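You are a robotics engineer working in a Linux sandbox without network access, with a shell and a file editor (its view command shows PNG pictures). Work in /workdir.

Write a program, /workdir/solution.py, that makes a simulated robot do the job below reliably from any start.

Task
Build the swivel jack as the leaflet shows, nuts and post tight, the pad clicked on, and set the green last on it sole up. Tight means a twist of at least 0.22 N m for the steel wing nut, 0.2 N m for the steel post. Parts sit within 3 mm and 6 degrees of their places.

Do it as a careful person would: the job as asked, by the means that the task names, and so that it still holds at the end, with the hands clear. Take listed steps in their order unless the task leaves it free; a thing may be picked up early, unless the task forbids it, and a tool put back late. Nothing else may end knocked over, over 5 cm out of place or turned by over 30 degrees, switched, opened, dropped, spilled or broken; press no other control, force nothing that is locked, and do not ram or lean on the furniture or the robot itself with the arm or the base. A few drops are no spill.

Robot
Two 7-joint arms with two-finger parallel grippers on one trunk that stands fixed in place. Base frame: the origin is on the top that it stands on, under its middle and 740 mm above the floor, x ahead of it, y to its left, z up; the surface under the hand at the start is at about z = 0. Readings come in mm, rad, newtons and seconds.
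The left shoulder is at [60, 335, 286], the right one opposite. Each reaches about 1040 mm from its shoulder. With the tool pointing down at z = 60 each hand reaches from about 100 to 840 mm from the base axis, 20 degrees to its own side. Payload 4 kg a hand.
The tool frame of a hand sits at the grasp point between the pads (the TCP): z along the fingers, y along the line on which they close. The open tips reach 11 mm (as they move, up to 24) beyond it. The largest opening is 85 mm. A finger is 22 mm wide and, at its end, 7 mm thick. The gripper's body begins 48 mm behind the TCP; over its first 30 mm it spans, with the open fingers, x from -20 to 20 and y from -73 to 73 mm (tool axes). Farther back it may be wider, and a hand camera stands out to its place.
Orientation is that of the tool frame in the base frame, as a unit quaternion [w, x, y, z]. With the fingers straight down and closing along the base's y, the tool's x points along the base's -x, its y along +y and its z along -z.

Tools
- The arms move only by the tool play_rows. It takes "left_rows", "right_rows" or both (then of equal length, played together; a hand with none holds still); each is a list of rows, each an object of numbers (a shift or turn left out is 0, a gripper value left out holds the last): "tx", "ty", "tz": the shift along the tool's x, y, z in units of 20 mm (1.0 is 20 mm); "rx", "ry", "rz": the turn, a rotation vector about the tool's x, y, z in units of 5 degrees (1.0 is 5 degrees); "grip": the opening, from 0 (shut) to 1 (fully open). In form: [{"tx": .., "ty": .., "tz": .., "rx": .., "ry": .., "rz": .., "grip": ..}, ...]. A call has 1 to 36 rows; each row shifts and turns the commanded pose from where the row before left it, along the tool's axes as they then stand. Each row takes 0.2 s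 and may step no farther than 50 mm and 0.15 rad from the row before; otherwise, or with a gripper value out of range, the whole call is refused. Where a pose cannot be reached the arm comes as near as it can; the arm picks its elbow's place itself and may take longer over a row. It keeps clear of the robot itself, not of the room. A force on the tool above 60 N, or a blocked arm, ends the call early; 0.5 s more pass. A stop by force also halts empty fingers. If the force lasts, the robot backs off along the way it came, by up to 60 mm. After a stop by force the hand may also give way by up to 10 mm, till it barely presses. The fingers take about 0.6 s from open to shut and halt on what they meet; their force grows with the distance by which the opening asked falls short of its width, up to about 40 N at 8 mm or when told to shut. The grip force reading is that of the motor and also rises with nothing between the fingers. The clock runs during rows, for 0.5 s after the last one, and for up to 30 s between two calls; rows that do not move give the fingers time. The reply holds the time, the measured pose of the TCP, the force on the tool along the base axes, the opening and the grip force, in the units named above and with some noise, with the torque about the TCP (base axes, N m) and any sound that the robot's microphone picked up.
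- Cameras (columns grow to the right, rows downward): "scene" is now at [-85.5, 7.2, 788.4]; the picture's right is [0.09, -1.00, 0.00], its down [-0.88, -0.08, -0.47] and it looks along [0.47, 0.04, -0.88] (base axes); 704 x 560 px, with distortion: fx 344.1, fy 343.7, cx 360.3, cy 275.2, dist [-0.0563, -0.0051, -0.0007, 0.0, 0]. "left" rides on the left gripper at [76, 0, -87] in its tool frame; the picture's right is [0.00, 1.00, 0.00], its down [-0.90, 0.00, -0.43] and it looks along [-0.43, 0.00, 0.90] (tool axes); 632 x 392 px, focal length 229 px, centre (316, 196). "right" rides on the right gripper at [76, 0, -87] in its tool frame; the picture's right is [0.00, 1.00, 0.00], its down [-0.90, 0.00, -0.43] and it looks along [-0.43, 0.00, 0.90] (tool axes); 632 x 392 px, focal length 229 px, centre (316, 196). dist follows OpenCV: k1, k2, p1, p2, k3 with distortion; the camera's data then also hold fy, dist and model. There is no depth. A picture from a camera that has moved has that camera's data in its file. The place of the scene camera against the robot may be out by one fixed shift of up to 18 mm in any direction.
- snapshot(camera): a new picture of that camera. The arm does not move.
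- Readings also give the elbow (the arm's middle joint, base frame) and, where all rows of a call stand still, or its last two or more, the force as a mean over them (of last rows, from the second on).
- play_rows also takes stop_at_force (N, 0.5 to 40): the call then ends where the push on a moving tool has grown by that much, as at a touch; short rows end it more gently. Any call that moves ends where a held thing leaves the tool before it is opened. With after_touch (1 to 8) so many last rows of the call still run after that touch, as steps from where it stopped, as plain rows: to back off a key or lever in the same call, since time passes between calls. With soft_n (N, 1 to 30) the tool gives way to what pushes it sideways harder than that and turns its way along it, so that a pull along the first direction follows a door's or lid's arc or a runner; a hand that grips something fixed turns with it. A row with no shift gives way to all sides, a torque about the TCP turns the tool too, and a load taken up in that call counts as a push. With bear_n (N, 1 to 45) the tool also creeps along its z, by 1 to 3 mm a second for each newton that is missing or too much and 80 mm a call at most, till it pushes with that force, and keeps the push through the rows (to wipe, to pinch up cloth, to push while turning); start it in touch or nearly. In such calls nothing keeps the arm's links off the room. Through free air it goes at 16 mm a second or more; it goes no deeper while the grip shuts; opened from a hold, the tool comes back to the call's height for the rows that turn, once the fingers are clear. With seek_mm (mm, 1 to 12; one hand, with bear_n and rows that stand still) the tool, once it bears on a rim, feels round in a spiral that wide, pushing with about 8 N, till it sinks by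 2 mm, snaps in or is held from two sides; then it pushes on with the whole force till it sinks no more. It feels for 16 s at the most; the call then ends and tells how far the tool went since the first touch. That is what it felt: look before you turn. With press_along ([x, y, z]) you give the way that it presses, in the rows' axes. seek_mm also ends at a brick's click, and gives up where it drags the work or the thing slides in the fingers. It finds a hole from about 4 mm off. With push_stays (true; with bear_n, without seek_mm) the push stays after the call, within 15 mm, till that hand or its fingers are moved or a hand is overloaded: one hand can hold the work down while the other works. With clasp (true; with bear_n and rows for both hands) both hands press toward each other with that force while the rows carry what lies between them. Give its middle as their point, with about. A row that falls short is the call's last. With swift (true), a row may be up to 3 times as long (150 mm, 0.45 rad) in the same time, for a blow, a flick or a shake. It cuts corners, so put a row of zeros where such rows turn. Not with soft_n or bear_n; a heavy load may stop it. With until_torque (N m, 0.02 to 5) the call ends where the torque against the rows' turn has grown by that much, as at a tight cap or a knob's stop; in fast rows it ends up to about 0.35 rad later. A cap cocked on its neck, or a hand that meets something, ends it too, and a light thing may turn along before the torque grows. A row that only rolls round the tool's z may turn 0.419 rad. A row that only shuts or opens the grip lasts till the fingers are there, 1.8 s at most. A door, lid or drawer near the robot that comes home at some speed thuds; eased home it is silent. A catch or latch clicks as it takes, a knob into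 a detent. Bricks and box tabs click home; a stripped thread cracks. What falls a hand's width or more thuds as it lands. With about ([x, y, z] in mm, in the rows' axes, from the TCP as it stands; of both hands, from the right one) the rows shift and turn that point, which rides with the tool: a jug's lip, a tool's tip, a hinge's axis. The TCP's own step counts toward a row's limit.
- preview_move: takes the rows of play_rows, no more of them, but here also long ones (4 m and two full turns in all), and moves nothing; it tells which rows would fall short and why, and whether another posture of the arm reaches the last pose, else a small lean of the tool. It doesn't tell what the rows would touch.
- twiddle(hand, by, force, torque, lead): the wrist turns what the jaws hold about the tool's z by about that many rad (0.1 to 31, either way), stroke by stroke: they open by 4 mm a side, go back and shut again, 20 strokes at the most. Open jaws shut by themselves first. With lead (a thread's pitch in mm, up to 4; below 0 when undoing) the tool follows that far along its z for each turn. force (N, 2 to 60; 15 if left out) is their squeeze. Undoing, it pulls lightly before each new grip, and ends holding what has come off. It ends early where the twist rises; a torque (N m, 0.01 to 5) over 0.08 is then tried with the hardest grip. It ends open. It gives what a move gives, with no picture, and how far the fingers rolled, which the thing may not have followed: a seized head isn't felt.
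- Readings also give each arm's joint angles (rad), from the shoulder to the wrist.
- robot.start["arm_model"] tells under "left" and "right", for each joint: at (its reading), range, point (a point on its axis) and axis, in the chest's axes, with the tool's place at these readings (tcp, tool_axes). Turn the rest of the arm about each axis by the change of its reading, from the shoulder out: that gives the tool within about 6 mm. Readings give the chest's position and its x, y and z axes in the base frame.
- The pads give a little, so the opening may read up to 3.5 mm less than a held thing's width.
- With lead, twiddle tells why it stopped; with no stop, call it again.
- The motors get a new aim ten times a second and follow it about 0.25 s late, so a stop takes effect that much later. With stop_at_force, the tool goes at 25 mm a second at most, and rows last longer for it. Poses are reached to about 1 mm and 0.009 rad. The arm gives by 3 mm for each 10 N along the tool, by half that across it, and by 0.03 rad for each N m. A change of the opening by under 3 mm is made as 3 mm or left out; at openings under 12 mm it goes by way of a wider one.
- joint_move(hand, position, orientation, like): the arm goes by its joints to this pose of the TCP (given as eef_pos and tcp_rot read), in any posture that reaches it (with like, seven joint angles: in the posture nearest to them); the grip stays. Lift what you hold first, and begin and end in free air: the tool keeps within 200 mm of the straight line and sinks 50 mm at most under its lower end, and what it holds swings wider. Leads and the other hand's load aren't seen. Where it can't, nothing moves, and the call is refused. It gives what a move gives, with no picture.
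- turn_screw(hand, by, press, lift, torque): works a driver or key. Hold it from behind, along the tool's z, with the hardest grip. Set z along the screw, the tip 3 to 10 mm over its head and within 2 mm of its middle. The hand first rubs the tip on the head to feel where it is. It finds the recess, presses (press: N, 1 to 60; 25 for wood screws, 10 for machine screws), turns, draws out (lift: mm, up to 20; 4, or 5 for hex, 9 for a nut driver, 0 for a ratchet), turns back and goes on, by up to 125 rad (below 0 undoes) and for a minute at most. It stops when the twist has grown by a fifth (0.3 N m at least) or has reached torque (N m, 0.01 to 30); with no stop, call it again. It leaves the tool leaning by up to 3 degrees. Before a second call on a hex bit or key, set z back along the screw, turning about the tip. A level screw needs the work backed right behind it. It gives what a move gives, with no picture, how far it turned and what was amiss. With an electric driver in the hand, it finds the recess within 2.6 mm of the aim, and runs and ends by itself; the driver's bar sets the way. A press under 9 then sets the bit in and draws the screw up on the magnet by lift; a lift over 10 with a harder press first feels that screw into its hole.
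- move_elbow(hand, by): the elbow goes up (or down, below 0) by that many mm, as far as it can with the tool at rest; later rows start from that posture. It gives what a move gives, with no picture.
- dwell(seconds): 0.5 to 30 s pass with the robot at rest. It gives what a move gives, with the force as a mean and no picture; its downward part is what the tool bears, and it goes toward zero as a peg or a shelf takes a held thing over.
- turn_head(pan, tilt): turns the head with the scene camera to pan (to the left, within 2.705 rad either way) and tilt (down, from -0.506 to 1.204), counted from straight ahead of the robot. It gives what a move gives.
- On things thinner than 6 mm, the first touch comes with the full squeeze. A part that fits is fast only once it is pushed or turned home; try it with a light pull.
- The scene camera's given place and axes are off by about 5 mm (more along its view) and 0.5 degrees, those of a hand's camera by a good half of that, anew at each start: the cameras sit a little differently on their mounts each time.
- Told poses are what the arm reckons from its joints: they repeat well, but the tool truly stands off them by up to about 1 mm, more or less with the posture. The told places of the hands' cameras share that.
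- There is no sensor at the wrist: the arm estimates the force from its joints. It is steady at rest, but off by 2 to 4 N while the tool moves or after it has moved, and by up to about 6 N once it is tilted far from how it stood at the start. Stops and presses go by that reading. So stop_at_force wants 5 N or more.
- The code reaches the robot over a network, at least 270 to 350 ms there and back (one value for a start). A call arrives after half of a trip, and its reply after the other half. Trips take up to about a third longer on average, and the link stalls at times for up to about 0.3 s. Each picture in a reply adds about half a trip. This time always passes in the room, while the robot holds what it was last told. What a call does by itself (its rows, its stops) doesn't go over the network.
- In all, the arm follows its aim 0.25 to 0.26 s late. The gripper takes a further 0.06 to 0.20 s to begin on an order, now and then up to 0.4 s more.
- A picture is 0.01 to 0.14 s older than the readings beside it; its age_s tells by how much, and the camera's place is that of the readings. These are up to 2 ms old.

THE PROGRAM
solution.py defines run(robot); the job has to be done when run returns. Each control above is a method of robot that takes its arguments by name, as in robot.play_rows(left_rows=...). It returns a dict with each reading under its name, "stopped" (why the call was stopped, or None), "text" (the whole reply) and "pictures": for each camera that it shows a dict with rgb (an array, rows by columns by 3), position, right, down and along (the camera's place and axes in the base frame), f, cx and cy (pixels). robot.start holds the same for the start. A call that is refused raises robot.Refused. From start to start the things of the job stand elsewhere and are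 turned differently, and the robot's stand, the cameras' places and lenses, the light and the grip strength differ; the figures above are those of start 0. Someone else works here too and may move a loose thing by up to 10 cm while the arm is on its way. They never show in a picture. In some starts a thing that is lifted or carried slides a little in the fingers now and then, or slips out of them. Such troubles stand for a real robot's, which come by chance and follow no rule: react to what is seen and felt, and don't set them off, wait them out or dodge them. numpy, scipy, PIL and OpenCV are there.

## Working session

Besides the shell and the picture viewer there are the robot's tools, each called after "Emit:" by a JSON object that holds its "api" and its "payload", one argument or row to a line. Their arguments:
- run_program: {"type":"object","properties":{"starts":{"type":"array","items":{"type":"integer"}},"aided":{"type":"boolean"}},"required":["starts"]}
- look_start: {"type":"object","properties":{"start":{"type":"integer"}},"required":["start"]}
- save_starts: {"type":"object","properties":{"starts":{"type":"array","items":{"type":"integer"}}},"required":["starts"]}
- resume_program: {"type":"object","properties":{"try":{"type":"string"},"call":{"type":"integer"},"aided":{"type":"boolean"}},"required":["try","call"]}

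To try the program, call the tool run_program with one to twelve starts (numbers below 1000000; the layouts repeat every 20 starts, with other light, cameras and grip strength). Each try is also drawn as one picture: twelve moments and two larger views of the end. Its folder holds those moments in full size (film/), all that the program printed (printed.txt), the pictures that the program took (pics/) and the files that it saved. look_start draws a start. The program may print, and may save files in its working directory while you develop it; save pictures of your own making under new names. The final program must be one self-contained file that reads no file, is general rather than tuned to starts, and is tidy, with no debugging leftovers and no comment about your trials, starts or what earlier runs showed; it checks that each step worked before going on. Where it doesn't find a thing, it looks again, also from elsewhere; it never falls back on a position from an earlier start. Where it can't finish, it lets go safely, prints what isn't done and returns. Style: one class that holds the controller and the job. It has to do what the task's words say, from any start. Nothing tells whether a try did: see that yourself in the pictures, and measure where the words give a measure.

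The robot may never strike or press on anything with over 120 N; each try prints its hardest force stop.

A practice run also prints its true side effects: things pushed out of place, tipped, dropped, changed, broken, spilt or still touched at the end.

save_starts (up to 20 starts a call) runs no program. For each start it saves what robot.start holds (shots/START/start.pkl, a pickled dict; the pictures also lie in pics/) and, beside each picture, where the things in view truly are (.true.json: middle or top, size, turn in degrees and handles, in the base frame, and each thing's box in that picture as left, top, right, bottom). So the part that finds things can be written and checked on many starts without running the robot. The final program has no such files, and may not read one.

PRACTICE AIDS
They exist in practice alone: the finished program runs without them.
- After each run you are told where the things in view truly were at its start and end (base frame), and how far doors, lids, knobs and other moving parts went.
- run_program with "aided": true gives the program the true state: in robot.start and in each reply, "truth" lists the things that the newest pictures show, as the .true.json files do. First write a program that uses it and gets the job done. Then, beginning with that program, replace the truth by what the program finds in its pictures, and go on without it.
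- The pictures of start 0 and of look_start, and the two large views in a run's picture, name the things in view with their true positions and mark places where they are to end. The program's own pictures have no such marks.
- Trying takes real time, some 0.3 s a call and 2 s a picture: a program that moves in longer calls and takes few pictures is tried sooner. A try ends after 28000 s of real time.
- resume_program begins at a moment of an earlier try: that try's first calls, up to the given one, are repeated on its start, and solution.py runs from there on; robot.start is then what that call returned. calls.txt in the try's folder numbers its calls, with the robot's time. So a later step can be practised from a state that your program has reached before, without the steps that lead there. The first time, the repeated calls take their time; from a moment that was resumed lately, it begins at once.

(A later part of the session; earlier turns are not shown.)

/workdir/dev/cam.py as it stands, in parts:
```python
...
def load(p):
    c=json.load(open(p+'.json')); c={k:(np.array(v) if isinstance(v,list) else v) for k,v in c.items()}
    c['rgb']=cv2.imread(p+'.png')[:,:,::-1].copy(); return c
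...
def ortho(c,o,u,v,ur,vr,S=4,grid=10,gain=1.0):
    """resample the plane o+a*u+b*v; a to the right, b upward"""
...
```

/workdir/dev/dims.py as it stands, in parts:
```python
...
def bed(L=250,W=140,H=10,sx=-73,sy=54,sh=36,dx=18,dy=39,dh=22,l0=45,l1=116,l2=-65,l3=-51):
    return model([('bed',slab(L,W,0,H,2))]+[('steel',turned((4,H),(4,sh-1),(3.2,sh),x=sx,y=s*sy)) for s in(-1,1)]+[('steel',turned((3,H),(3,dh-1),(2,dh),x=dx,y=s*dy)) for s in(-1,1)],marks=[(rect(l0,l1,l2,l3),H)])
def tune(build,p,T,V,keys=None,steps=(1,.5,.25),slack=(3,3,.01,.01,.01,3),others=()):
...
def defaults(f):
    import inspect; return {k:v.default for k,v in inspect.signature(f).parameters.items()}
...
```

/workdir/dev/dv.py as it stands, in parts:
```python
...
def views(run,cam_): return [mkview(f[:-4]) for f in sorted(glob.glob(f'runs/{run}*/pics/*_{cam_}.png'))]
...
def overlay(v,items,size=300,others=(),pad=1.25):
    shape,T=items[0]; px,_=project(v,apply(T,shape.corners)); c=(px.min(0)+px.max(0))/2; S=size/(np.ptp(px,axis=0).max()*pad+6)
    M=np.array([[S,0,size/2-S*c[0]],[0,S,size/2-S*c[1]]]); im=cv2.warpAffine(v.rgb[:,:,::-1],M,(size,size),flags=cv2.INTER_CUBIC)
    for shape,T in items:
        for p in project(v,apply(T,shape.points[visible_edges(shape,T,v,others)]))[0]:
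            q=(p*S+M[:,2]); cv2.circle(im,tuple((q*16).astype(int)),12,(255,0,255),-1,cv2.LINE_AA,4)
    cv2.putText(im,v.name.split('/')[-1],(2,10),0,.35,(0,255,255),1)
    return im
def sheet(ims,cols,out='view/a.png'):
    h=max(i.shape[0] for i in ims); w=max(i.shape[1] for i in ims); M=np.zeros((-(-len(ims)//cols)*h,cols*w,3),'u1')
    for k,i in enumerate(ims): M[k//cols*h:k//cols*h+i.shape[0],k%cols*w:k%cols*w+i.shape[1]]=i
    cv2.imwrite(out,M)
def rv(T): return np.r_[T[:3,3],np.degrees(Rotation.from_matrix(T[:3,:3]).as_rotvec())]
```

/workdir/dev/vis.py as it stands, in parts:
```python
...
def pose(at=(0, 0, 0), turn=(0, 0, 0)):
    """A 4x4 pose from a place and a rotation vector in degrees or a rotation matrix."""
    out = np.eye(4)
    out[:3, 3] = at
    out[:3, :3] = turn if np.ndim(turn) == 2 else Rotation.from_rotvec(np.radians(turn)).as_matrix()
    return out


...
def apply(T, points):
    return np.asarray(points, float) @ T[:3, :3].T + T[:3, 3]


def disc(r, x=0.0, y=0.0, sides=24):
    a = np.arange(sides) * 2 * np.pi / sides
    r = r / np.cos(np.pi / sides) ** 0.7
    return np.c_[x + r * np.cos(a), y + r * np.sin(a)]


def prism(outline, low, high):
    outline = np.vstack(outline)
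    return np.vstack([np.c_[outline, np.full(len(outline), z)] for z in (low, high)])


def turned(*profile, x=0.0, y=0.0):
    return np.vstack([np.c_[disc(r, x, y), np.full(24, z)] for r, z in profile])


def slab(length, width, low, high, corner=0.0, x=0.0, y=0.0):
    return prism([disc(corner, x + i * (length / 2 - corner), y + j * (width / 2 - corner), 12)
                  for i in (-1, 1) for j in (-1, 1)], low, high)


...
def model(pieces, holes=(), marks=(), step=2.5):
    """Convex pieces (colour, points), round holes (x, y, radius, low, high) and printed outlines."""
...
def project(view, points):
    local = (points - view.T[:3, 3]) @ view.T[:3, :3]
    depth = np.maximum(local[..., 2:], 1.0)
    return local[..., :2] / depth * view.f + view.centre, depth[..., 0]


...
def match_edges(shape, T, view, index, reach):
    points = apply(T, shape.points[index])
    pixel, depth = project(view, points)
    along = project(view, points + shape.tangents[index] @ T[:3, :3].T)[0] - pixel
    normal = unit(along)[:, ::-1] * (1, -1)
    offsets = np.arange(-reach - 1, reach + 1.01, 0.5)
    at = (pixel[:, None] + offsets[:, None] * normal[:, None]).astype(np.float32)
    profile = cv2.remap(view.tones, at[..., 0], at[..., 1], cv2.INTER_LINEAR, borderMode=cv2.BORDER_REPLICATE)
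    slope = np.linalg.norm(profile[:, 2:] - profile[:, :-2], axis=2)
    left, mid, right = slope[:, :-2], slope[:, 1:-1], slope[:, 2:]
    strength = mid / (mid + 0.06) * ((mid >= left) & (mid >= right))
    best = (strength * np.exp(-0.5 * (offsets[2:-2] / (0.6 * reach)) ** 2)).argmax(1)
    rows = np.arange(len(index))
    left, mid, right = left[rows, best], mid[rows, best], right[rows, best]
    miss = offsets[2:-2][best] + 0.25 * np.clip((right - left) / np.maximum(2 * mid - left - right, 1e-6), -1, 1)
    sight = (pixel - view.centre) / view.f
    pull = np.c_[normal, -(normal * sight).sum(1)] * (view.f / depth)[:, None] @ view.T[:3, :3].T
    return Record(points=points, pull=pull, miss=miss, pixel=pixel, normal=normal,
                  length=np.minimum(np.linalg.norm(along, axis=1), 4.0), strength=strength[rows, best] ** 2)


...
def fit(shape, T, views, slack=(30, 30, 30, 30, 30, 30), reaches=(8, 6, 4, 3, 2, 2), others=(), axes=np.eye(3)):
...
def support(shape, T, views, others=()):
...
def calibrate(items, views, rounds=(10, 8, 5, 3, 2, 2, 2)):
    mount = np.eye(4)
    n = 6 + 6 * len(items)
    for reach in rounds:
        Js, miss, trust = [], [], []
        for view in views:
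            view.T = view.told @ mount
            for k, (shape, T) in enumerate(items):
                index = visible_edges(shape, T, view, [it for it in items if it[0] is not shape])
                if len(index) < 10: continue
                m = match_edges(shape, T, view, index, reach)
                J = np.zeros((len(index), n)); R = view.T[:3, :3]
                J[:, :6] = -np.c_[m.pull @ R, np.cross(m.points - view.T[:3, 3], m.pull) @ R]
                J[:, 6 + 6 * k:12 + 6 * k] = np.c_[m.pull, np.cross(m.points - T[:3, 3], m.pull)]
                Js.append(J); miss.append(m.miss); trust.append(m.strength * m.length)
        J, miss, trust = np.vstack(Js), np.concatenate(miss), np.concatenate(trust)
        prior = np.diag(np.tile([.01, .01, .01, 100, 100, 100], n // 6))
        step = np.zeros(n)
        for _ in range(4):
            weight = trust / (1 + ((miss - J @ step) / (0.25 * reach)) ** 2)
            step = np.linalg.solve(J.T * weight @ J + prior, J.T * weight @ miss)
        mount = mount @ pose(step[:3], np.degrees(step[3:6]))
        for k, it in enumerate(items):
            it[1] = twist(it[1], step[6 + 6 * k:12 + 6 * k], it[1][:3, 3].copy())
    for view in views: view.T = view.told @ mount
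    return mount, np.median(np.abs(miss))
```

View /workdir/view/a.png

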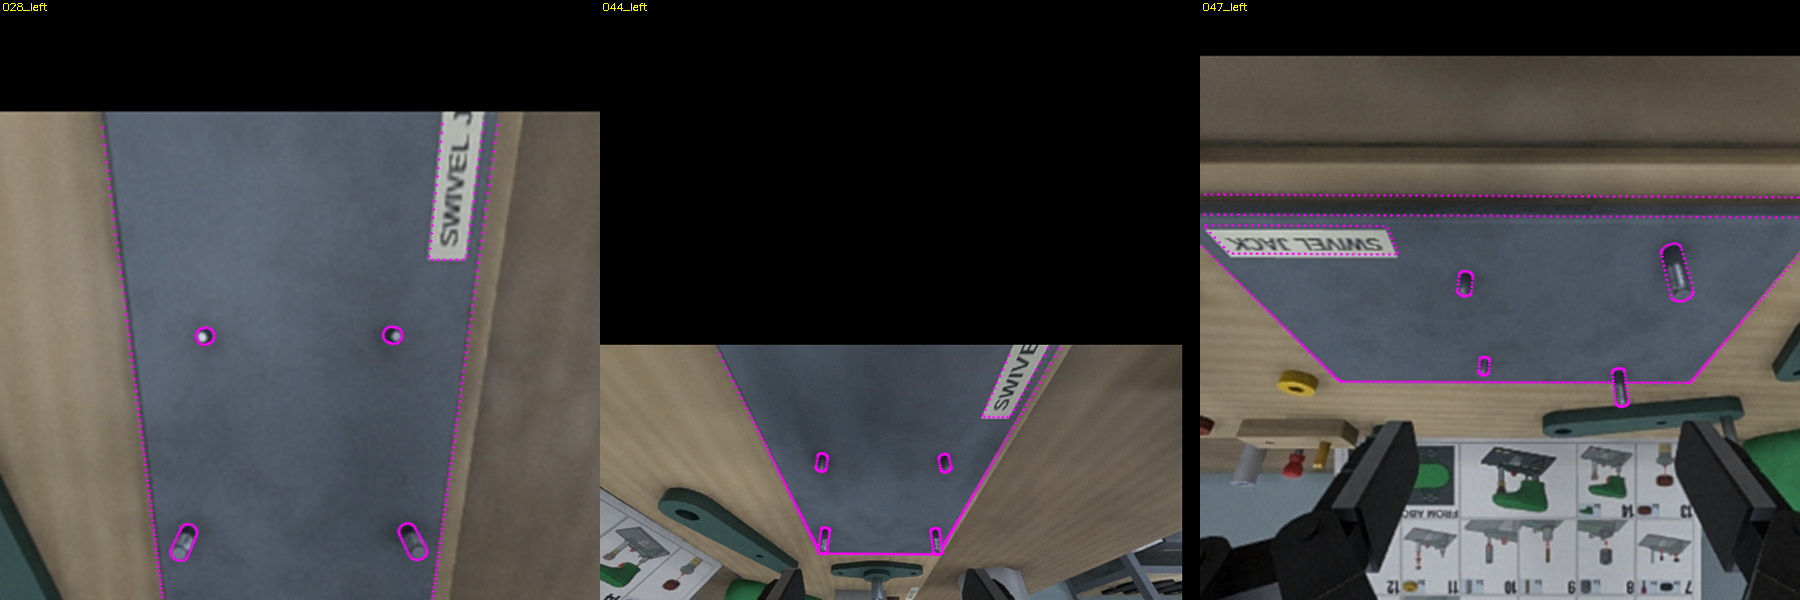

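```bash
cd /workdir; cat > dev/dims2.py <<'E'
import sys;sys.path.append('dev')
from dims import *
mL,mR=pickle.load(open('dev/m0.pkl','rb'))
VL=views('007','left')[1:]+views('005','left')[1:]; VR=views('008','right')[1:]+views('005','right')[1:]
for v in VL: v.T=v.told@mL
for v in VR: v.T=v.told@mR
def near(V,P,n,dmax=300):
    out=[]
    for v in V:
        px,d=project(v,np.array(P,float))
        if 40<px[0]<590 and 25<px[1]<225 and d>30: out.append((np.linalg.norm(v.T[:3,3]-P),v))
    return [v for d,v in sorted(out,key=lambda a:a[0])[:n] if d<dmax]
def foot(e=53,re=15,rm=26,H=10,rb=20,hb=18,rs=8,hs=45,rh=4.75):
    return model([('teal',prism([disc(re,0,-e),disc(rm),disc(re,0,e)],0,H)),('teal',turned((rb,H),(rb,hb))),('steel',turned((rs,hb),(rs,hs-1.5),(rs-1.5,hs))),('steel',turned((4,hs),(4,56),(3.2,57)))],[(0,s*e,rh,0,H) for s in(-1,1)])
def arm(L=140,r0=20,r1=15,H=12,rh=8.5,xi=88,ri=4.5,rr=5):
    return model([('teal',prism([disc(r0),disc(r1,L)],0,H)),('steel',turned((rr,H),(rr,100),(rr-1.5,102),x=L))],[(0,0,rh,0,H),(xi,0,ri,0,H)])
def block(c=3,yo=38,ro=3.75,yi=17,ri=4.5,dx=0):
    return model([('steel',slab(24,100,0,26,c))],[(0,s*yo,ro,0,26) for s in(-1,1)]+[(dx*abs(s),s*yi,ri,0,26) for s in(-1,0,1)])
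def ring(R=20,r=8.5,H=8): return model([('x',turned((R,0),(R,H)))],[(0,0,r,0,H)],step=2)
def redpin(r=4,h0=32,rn=7,h1=38,h2=43):
    return model([('steel',turned((r-1,0),(r,1.5),(r,h0))),('red',turned((8,h0),(8,h0+3),(rn,h1))),('red',turned((rn,h1),(9,h2),(9,50),(7,52)))],step=2)
def saddle(r=12,h0=11,h1=16,rk=6):
    return model([('teal',turned((r,0),(r,h0))),('teal',turned((18,h0),(18,h1))),('teal',turned((rk,h1),(rk,22)))],step=2)
def nut(r0=8.5,r1=7,H=10,t=1.75,a=6,az=2,b=15,bz=7,cz=16,d=16,e=11,ez=19,fz=10):
    w=[(a,az),(b,bz),(19,cz),(d,21),(e,ez),(6,fz)]
    return model([('steel',turned((r0,0),(r1,H)))]+[('steel',[(s*x,y,z) for x,z in w for y in(-t,t)]) for s in(-1,1)],[(0,0,3.8,0,H)],step=1.5)
def lying(at,yaw,h): return pose(at,(0,0,yaw))@pose((0,0,0),(90,0,0))@pose((0,0,-h))
a=np.radians(105)
I=dict(foot=(foot,{},pose((253,258,12),(0,0,-90)),VL),arm=(arm,{},pose((398-67.5*np.cos(a),169-67.5*np.sin(a),12),(0,0,105)),VL),block=(block,{},pose((284,389,12),(0,0,85)),VL),
 washer=(ring,dict(R=11,r=4.5,H=4),pose((273,435,20)),VL),ring=(ring,{},pose((174,-301,12)),VR),collar=(ring,dict(R=16,r=8.5,H=8),pose((276,-253,12)),VR),spacer=(ring,dict(R=12.5,r=5.5,H=10),pose((233,-118,12)),VR),
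 post=(ring,dict(R=13,r=5.5,H=28),pose((129,-88,0)),VR),sleeve=(ring,dict(R=11,r=5.5,H=58),pose((491,-234,0)),VR),pad=(ring,dict(R=18,r=.5,H=12),pose((419,-251,12)),VR),
 redpin=(redpin,{},pose((484,-180,0)),VR),saddle=(saddle,{},pose((447,-74,12)),VR),nut=(nut,{},lying((184,-101,20.5),176,10.5),VR))
if __name__=='__main__':
    ims=[]
    for k in sys.argv[1:]:
        f,q,T,V=I[k]; p={**defaults(f),**q}; s=f(**p); V=near(V,apply(T,s.middle),6)
        T=fit(s,T,V,(3,3,1,.01,.01,3),(5,3,2)); print(k,len(V),end=' ')
        p,T=tune(f,p,T,V,slack=(3,3,.3,.01,.01,3))
        ims+=[overlay(v,[(f(**p),T)],330) for v in (V+V+V+V)[:5]]
    sheet(ims,5)
E
time python3 dev/dims2.py foot arm block nut
```

```text
foot 6 foot 0.277 {'e': 52.5, 're': 14.75, 'rm': 27.5, 'H': 9.25, 'rb': 19.5, 'hb': 16.75, 'rs': 7.5, 'hs': 47.75, 'rh': 4.25} [253.02 257.63  12.1    0.01  -0.01 -90.05]
arm 4 arm 0.313 {'L': 139.25, 'r0': 19.75, 'r1': 14.75, 'H': 13, 'rh': 8.25, 'xi': 87.75, 'ri': 4.0, 'rr': 4.75} [415.29 104.52  12.86  -0.01  -0.   105.39]
block 6 block 0.379 {'c': 3.75, 'yo': 38.0, 'ro': 3.0, 'yi': 19, 'ri': 4.25, 'dx': 0} [283.87 388.74  11.58  -0.    -0.    84.69]
nut 6 Traceback (most recent call last):
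  File "/workdir/dev/dims2.py", line 38, in <module>
    p,T=tune(f,p,T,V,slack=(3,3,.3,.01,.01,3))
        ~~~~^^^^^^^^^^^^^^^^^^^^^^^^^^^^^^^^^^
  File "/workdir/dev/dims.py", line 16, in tune
    q=dict(p);q[k]+=sg*st; v,T2=val(q)
                                ~~~^^^
  File "/workdir/dev/dims.py", line 9, in val
    s=build(**p); T2=fit(s,T,V,slack,(3,2),others); return support(s,T2,V,others),T2
  File "/workdir/dev/dims2.py", line 26, in nut
    return model([('steel',turned((r0,0),(r1,H)))]+[('steel',[(s*x,y,z) for x,z in w for y in(-t,t)]) for s in(-1,1)],[(0,0,3.8,0,H)],step=1.5)
  File "/workdir/dev/vis.py", line 63, in model
    solids.append(solid(points))
                  ~~~~~^^^^^^^^
  File "/workdir/dev/vis.py", line 51, in solid
    hull = ConvexHull(points)
  File "scipy/spatial/_qhull.pyx", line 2492, in scipy.spatial._qhull.ConvexHull.__init__
  File "scipy/spatial/_qhull.pyx", line 356, in scipy.spatial._qhull._Qhull.__init__
scipy.spatial._qhull.QhullError: QH6154 Qhull precision error: Initial simplex is flat (facet 1 is coplanar with the interior point)

While executing:  | qhull i Qt
Options selected for Qhull 2020.2.r 2020/08/31:
  run-id 1148800288  incidence  Qtriangulate  _pre-merge  _zero-centrum
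  _max-width 19  Error-roundoff 2.9e-14  _one-merge 2e-13  _near-inside 1e-12
  Visible-distance 5.8e-14  U-max-coplanar 5.8e-14  Width-outside 1.2e-13
  _wide-facet 3.5e-13  _maxoutside 2.3e-13

The input to qhull appears to be less than 3 dimensional, or a
computation has overflowed.

Qhull could not construct a clearly convex simplex from points:
- p6(v4):   -16    -0    21
- p0(v3):   -10    -0     2
- p10(v2):    -6    -0     7
- p4(v1):   -19    -0    17

The center point is coplanar with a facet, or a vertex is coplanar
with a neighboring facet.  The maximum round off error for
computing distances is 2.9e-14.  The center point, facets and distances
to the center point are as follows:

center point   -12.62        0    11.75

facet p0 p10 p4 distance=    0
facet p6 p10 p4 distance=    0
facet p6 p0 p4 distance=   -0
facet p6 p0 p10 distance=    0

These points either have a maximum or minimum x-coordinate, or
they maximize the determinant for k coordinates.  Trial points
are first selected from points that maximize a coordinate.

The min and max coordinates for each dimension are:
  0:       -19  -2.225e-308  difference=   19
  1:        -0        -0  difference=    0
  2:         2        21  difference=   19

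If the input should be full dimensional, you have several options that
may determine an initial simplex:
  - use 'QJ'  to joggle the input and make it full dimensional
  - use 'QbB' to scale the points to the unit cube
  - use 'QR0' to randomly rotate the input for different maximum points
  - use 'Qs'  to search all points for the initial simplex
  - use 'En'  to specify a maximum roundoff error less than 2.9e-14.
  - trace execution with 'T3' to see the determinant for each point.

If the input is lower dimensional:
  - use 'QJ' to joggle the input and make it full dimensional
  - use 'Qbk:0Bk:0' to delete coordinate k from the input.  You should
    pick the coordinate with the least range.  The hull will have the
    correct topology.
  - determine the flat containing the points, rotate the points
    into a coordinate plane, and delete the other coordinates.
  - add one or more points to make the input full dimensional.


real	0m5.963s
user	0m5.994s
sys	0m0.168s
```

View /workdir/view/a.png

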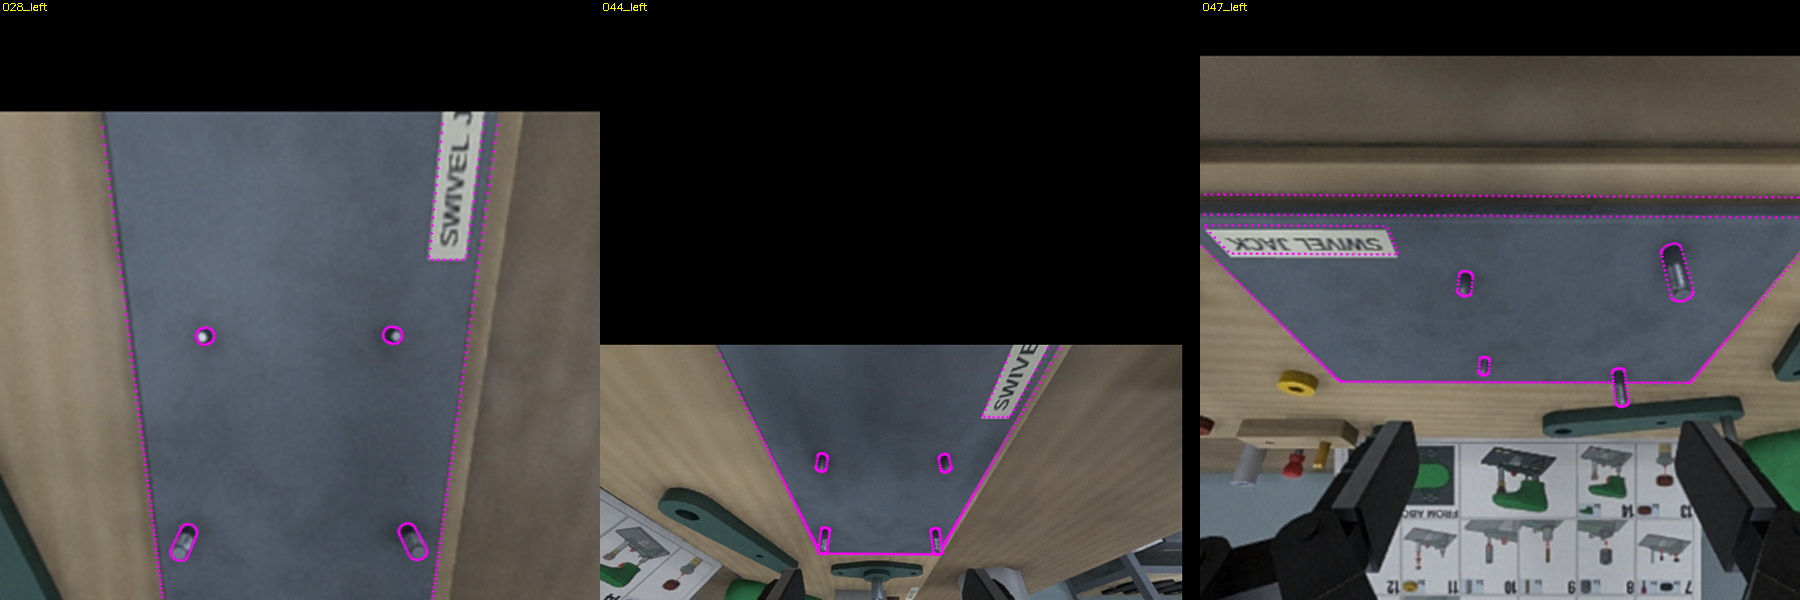

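```bash
cd /workdir; rm -f view/a.png; python3 - <<'E'
import re
s=open('dev/dims.py').read()
s=s.replace("s=build(**p); T2=fit(s,T,V,slack,(3,2),others); return support(s,T2,V,others),T2","""try: s=build(**p)
        except Exception: return -1,T
        T2=fit(s,T,V,slack,(3,2),others); return np.mean([support(s,fit(s,T2,[v],(.5,.5,.05,.01,.01,.3),(2,),others),[v],others) for v in V]),T2""")
open('dev/dims.py','w').write(s)
s=open('dev/vis.py').read()
s=s.replace("prior = np.diag(np.tile([.01, .01, .01, 100, 100, 100], n // 6))","prior = np.diag([.01, .01, .01, 100, 100, 100]+[.01, .01, 1e6, 1e12, 1e12, 100]*len(items))")
s=s.replace("mid / (mid + 0.06)","mid / (mid + 0.03)")
open('dev/vis.py','w').write(s)
E
python3 - <<'E'
import sys;sys.path.append('dev')
from dims import *
VL=views('007','left'); VR=views('008','right'); s=bed(H=10,sx=-70,sy=53,dx=18,dy=38,l3=-50.5)
out=[]
for V in (VL[1:13],VR[1:11]):
    items=[[s,pose((251,63,12),(0,0,-90))]]; m,e=calibrate(items,V); print(rv(m),e,rv(items[0][1])); out.append(m)
pickle.dump(out,open('dev/m0.pkl','wb'))
E
sed -i "s/p,T=tune(f,p,T,V,slack/p,T=tune(f,p,T,V,keys=[x for x in p if x!='t'],slack/" dev/dims2.py; python3 dev/dims2.py foot arm block nut 2>&1 | tail -8
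```

```text
[-5.59  1.92  2.49  0.07  0.09 -0.05] 0.3329535871744156 [251.25  62.66  12.    -0.     0.   -90.05]
[-1.15 -1.51 -1.89  0.54  0.29 -0.14] 0.3687551021575928 [251.42  63.56  12.    -0.    -0.   -89.81]
foot 6 foot 0.46 {'e': 52.75, 're': 14.75, 'rm': 27.75, 'H': 9, 'rb': 19.5, 'hb': 16.75, 'rs': 7.75, 'hs': 47.5, 'rh': 4.5} [253.23 257.64  12.99   0.01  -0.   -90.16]
arm 4 arm 0.501 {'L': 139.5, 'r0': 19.75, 'r1': 15, 'H': 13, 'rh': 8.25, 'xi': 88.0, 'ri': 4.0, 'rr': 4.75} [415.5  104.37  12.96  -0.    -0.   105.36]
block 6 block 0.537 {'c': 3.25, 'yo': 39.5, 'ro': 1.75, 'yi': 19, 'ri': 4.25, 'dx': 0} [284.26 388.8   12.22  -0.     0.    84.61]
nut 6 nut 0.491 {'r0': 8.5, 'r1': 8.5, 'H': 9.5, 't': 1.75, 'a': 9.25, 'az': 0.25, 'b': 17.0, 'bz': 8.75, 'cz': 17, 'd': 16.5, 'e': 11, 'ez': 19.5, 'fz': 8} [ 182.94 -111.69   20.51    4.36  125.25  125.25]
```

View /workdir/view/a.png

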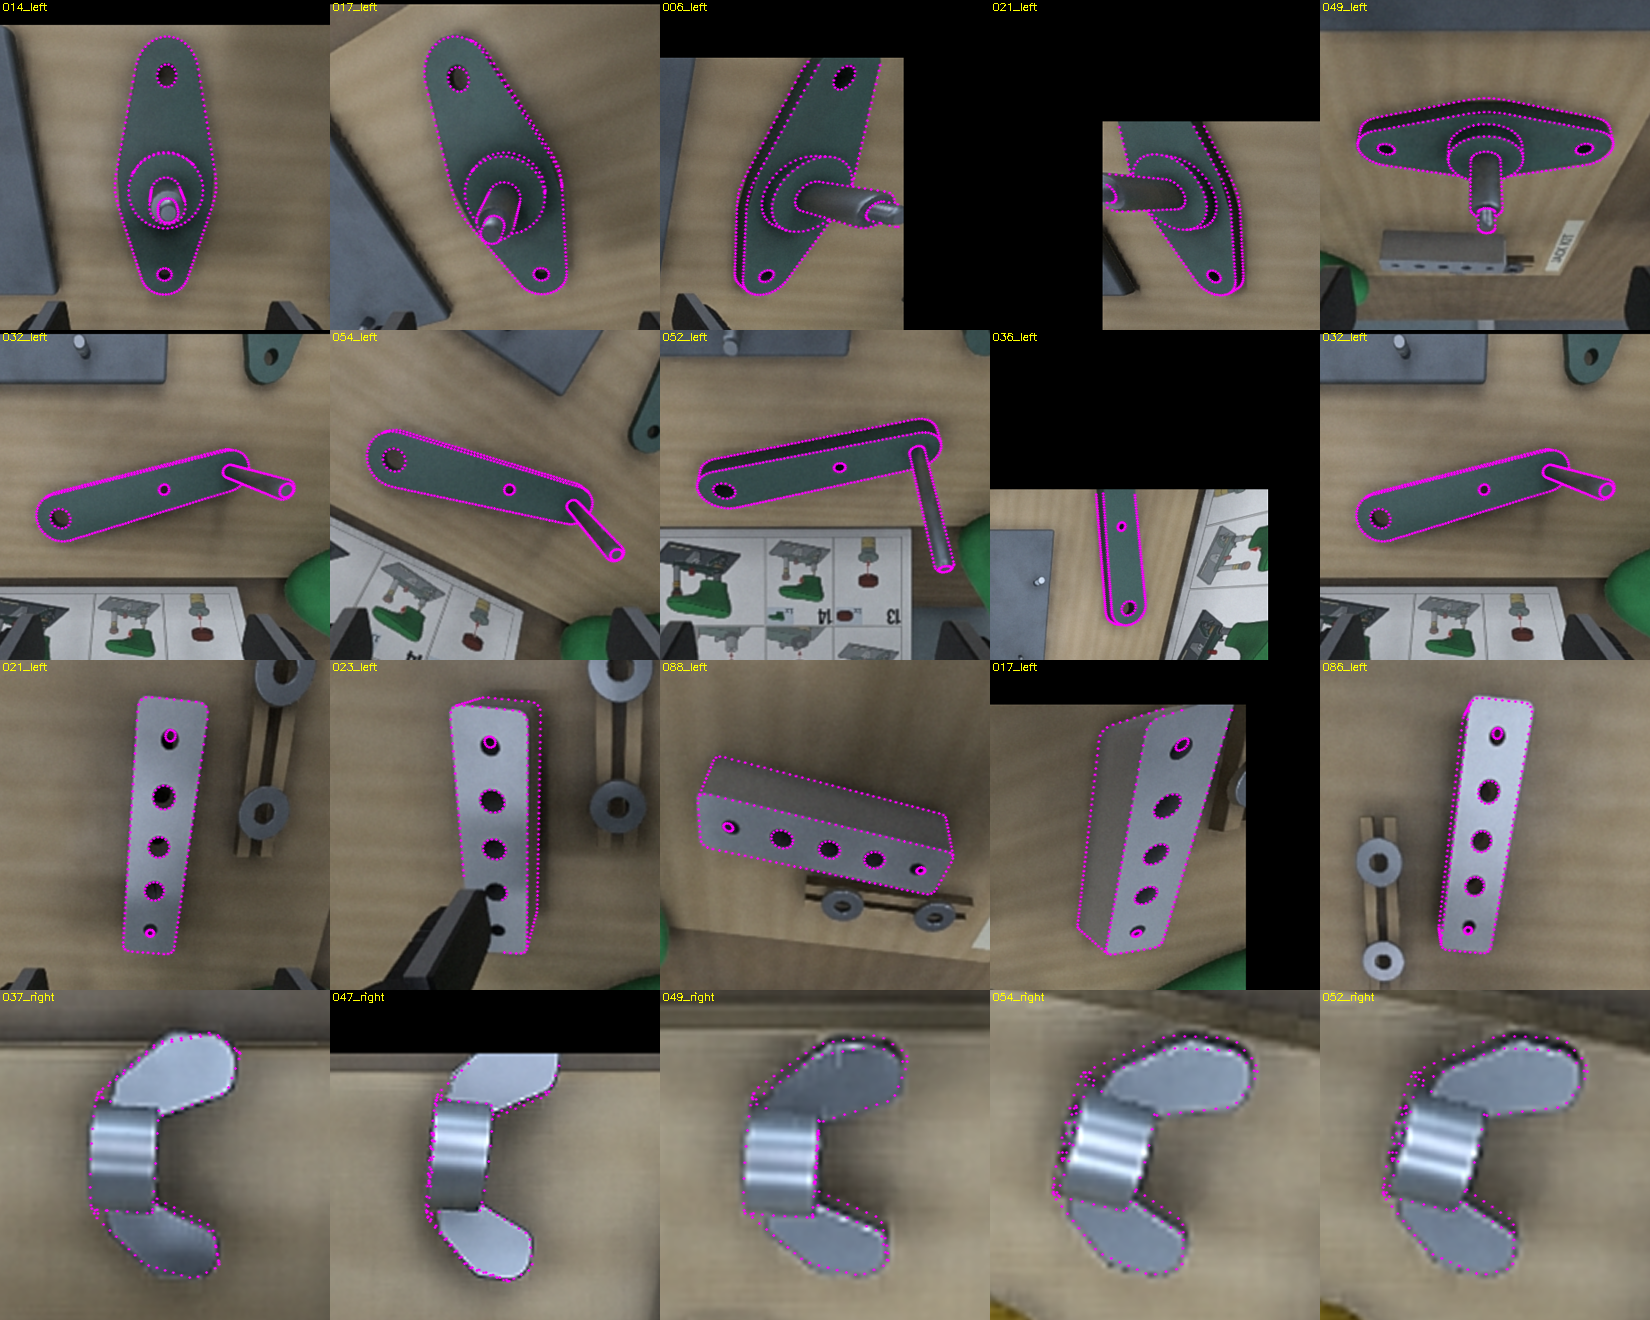

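```bash
cd /workdir; rm -f view/a.png; sed -i 's/overlay(v,\[(f(\*\*p),T)\],330) for v in (V+V+V+V)\[:5\]/overlay(v,[(f(**p),T)],230) for v in (V+V+V+V)[:4]/; s/sheet(ims,5)/sheet(ims,8)/' dev/dims2.py; python3 dev/dims2.py washer ring collar spacer post sleeve pad redpin saddle 2>&1 | tail -10
```

```text
washer 6 ring 0.491 {'R': 11, 'r': 4.25, 'H': 3} [273.41 434.91  20.49  -0.    -0.    -0.37]
ring 5 ring 0.685 {'R': 19.75, 'r': 8.25, 'H': 7.75} [ 174.64 -301.53   11.96   -0.     -0.      0.86]
collar 6 ring 0.673 {'R': 16, 'r': 8.5, 'H': 7.25} [ 275.83 -253.17   12.47   -0.     -0.     -0.06]
spacer 6 ring 0.632 {'R': 12.5, 'r': 5.5, 'H': 8.75} [ 233.45 -118.17   12.17   -0.     -0.      0.78]
post 6 ring 0.545 {'R': 12.5, 'r': 5.25, 'H': 27.5} [128.95 -88.41   0.19   0.     0.    -2.95]
sleeve 6 ring 0.515 {'R': 11, 'r': 5.5, 'H': 58} [ 491.15 -234.48    0.13   -0.     -0.      0.58]
pad 6 ring 0.689 {'R': 18, 'r': 0.0, 'H': 10.5} [ 419.17 -251.68   12.12   -0.     -0.     -1.65]
redpin 6 redpin 0.488 {'r': 3.75, 'h0': 30, 'rn': 6.75, 'h1': 37.75, 'h2': 44.25} [ 483.96 -180.34    0.03    0.     -0.      2.12]
saddle 6 saddle 0.527 {'r': 12.5, 'h0': 12, 'h1': 16, 'rk': 5.75} [446.51 -74.49  12.06  -0.     0.     3.74]
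```

View /workdir/view/a.png

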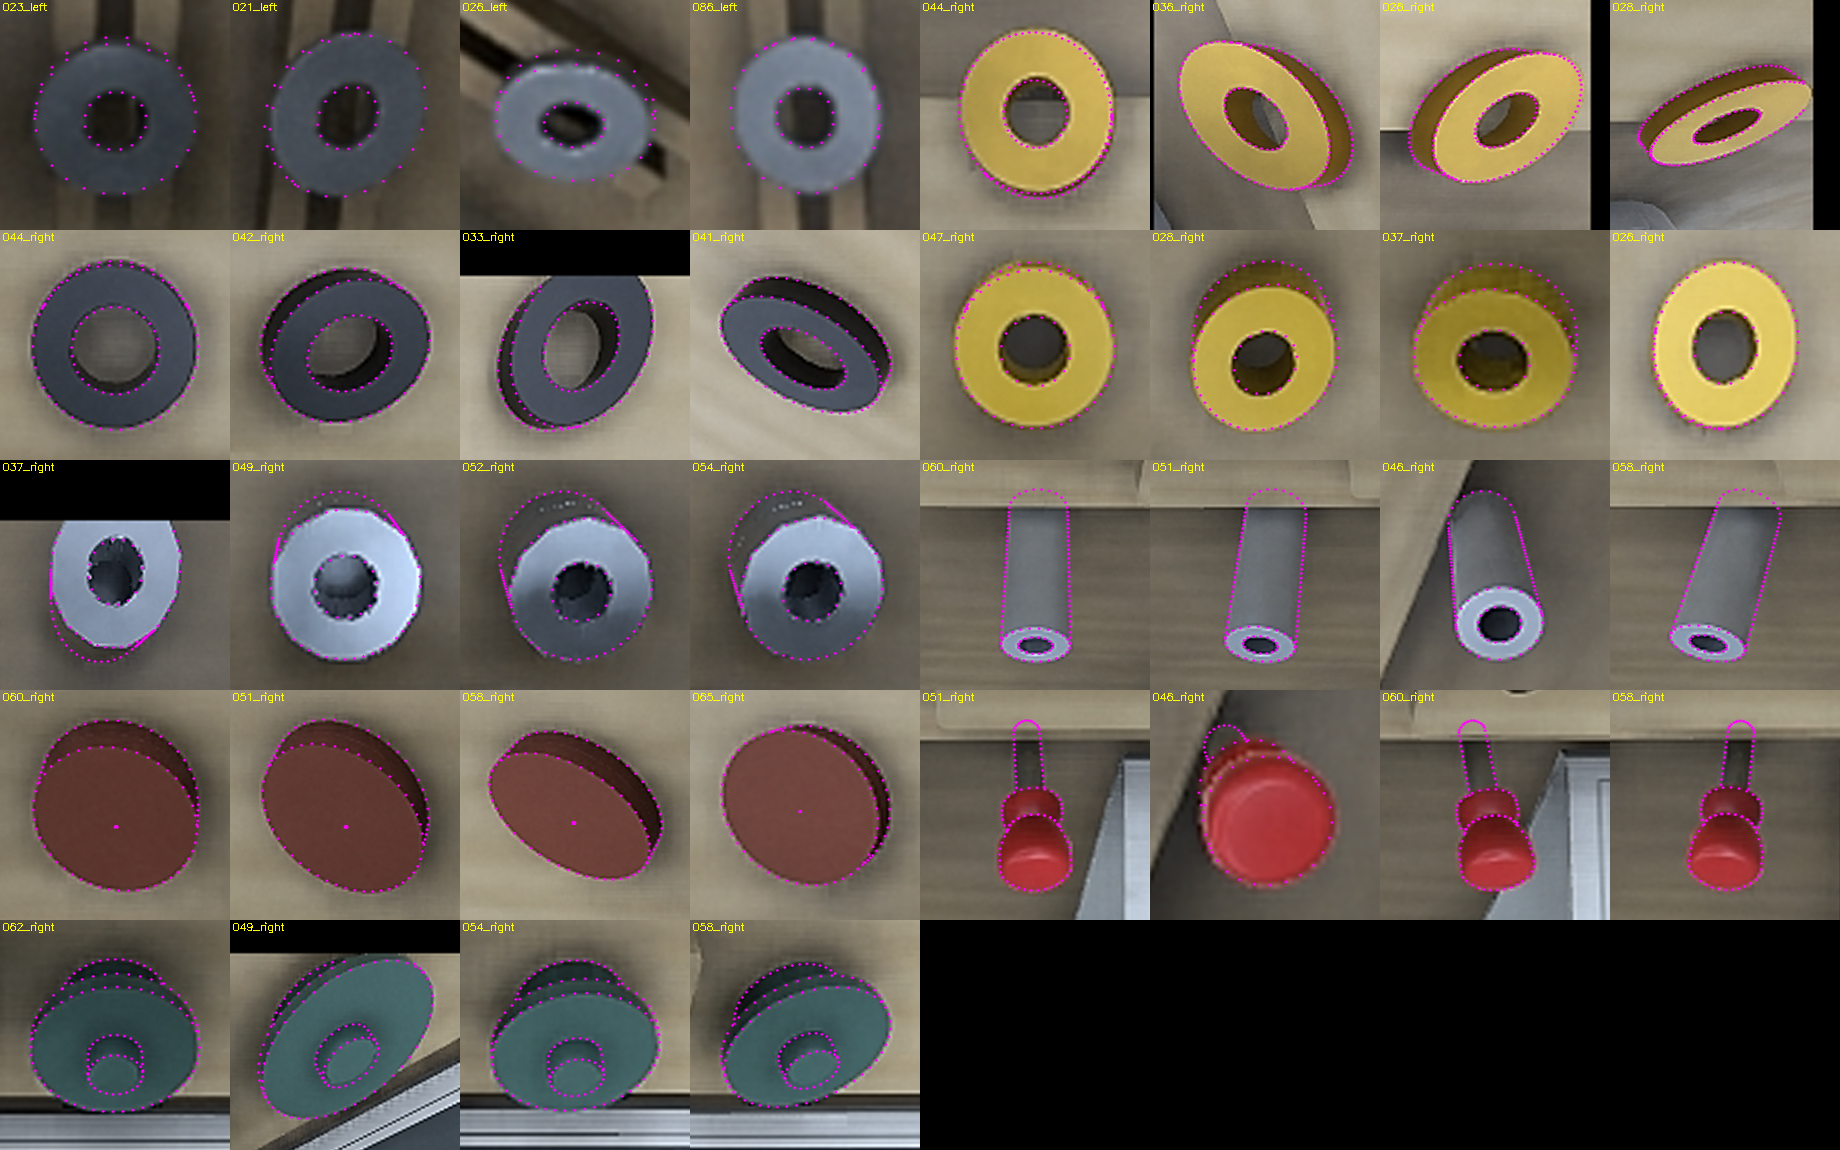

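```bash
cd /workdir; rm -f view/a.png; cat > dev/carve.py <<'E'
import sys;sys.path.append('dev')
from dims2 import *
T=pose((441,410,12),(0,0,121))
xs,ys,zs=np.arange(-120,121.),np.arange(-48,49.),np.arange(.5,115)
G=np.stack(np.meshgrid(xs,ys,zs,indexing='ij'),-1).reshape(-1,3); P=apply(T,G); keep=np.arange(len(P))
for v in VL:
    f=v.rgb.astype(float)+4; g=((f[...,1]/f[...,0]>1.45)&(f[...,1]/f[...,2]>1.25)).astype('u1')
    g=cv2.morphologyEx(g,cv2.MORPH_CLOSE,np.ones((3,3)))
    for c in cv2.findContours(g,cv2.RETR_EXTERNAL,cv2.CHAIN_APPROX_NONE)[0]: cv2.fillPoly(g,[c],1)
    px,d=project(v,P[keep]); u=px.round().astype(int); ok=(d>30)&(u[:,0]>0)&(u[:,0]<631)&(u[:,1]>0)&(u[:,1]<391)
    bad=np.zeros(len(keep),bool); bad[ok]=(g[u[ok,1],u[ok,0]]==0)&v.free[u[ok,1],u[ok,0]]; keep=keep[~bad]
O=np.zeros(len(G),bool);O[keep]=1;O=O.reshape(len(xs),len(ys),len(zs)); np.save('dev/last.npy',O)
print('x  top | y-range at z=3,10,20,30,45,60,80,100,107')
for x in list(range(-112,113,8)):
    s=O[x+120]; z=zs[s.any(0)]
    print(x,z.max() if len(z) else '', '|', *[('%3d:%-3d'%(ys[s[:,k]].min(),ys[s[:,k]].max()) if s[:,k].any() else '   .   ') for k in (3,10,20,30,45,60,80,100,107)])
V=near(VL,apply(T,(-60,0,109)),3)
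a=[cam.ortho(asc(v),apply(T,(0,0,109)),T[:3,0],T[:3,1],(-120,0),(-30,30),5) for v in V[:2]]
side=cv2.resize((O.any(1).T[::-1]*255).astype('u1'),None,fx=2.45,fy=2.45); a.append(cv2.cvtColor(side,8))
B=pose((251.3,62.8,0),(0,0,-90))
def o(V,P,z,ur,vr,k=0,S=3): return cam.ortho(asc(near(V,apply(B,(*P,z)),5,500)[k]),apply(B,(0,0,z)),B[:3,0],B[:3,1],ur,vr,S)
a+=[o(VL,(-372,0),20,(-440,-320),(-50,50),k=0),o(VR,(215,187),37,(130,330),(150,250),k=0),o(VR,(215,187),37,(130,330),(150,250),k=4)]
sheet(a,3)
for V,n,u,v_,z in ((VL,'057',0,0,0),): pass
E
python3 dev/carve.py
```

```text
x  top | y-range at z=3,10,20,30,45,60,80,100,107
-112 30.5 |    .       .      3:3     0:0      .       .       .       .       .   
-104 67.5 | -16:14  -18:18  -19:20  -17:17  -12:12   -4:5      .       .       .   
-96 108.5 | -23:21  -24:24  -23:23  -23:23  -20:20  -18:16  -11:16  -10:12   -7:9  
-88 110.5 | -27:26  -27:26  -27:27  -27:25  -25:24  -23:21  -16:18  -15:16  -12:13 
-80 110.5 | -28:8   -29:8   -29:10  -27:9   -25:10  -24:10  -21:20  -19:19  -17:17 
-72 114.5 | -28:-16 -29:-16 -29:-15 -27:-17 -24:-14 -24:-15 -22:21  -22:20  -21:19 
-64 114.5 |    .     19:28   16:27   16:25   18:24   18:20  -22:21  -23:20  -17:18 
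-56 114.5 |  -4:27   -4:27   -5:24   -5:24   -3:24   -4:23  -22:21  -22:20  -18:18 
-48 113.5 | -27:27  -25:27  -26:26  -24:26  -25:24  -24:24  -21:21  -22:20  -18:18 
-40 113.5 | -28:28  -29:27  -29:26  -28:25  -21:24  -22:23  -21:20  -21:20  -15:18 
-32 112.5 | -22:28  -19:28  -20:27  -22:26  -26:24  -24:23  -20:21  -19:19  -16:16 
-24 112.5 | -30:28  -30:29  -29:28  -28:27  -26:25  -23:22  -21:20  -19:17  -16:14 
-16 110.5 | -31:15  -32:16  -31:16  -30:28  -27:26  -23:22  -19:14  -15:12  -10:9  
-8 95.5 | -32:30  -32:31  -32:30  -17:29  -15:26  -24:19  -14:9      .       .   
0 73.5 | -33:32  -33:32  -34:31  -33:30  -29:26  -18:16     .       .       .   
8 63.5 | -34:33  -35:33  -35:33  -34:32  -28:25  -12:11     .       .       .   
16 56.5 | -35:34  -36:34  -37:33  -35:32  -25:22     .       .       .       .   
24 51.5 | -37:36  -38:35  -37:35  -36:34  -23:20     .       .       .       .   
32 48.5 | -37:36  -39:36  -38:36  -36:34  -13:20     .       .       .       .   
40 44.5 | -38:36  -39:37  -38:37  -36:33     .       .       .       .       .   
48 41.5 | -38:37  -40:38  -38:37  -33:32     .       .       .       .       .   
56 39.5 | -37:23  -38:38  -38:35  -30:30     .       .       .       .       .   
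64 36.5 | -35:19  -36:37  -36:35  -27:28     .       .       .       .       .   
72 34.5 | -34:14  -34:36  -33:34  -22:25     .       .       .       .       .   
80 32.5 | -30:13  -31:33  -29:31   -4:21     .       .       .       .       .   
88 30.5 | -25:24  -26:30  -24:27  -12:16     .       .       .       .       .   
96 28.5 | -19:19  -21:23  -18:22     .       .       .       .       .       .   
104 25.5 |  -8:10  -12:16  -11:15     .       .       .       .       .       .   
112  |    .       .       .       .       .       .       .       .       .   
```

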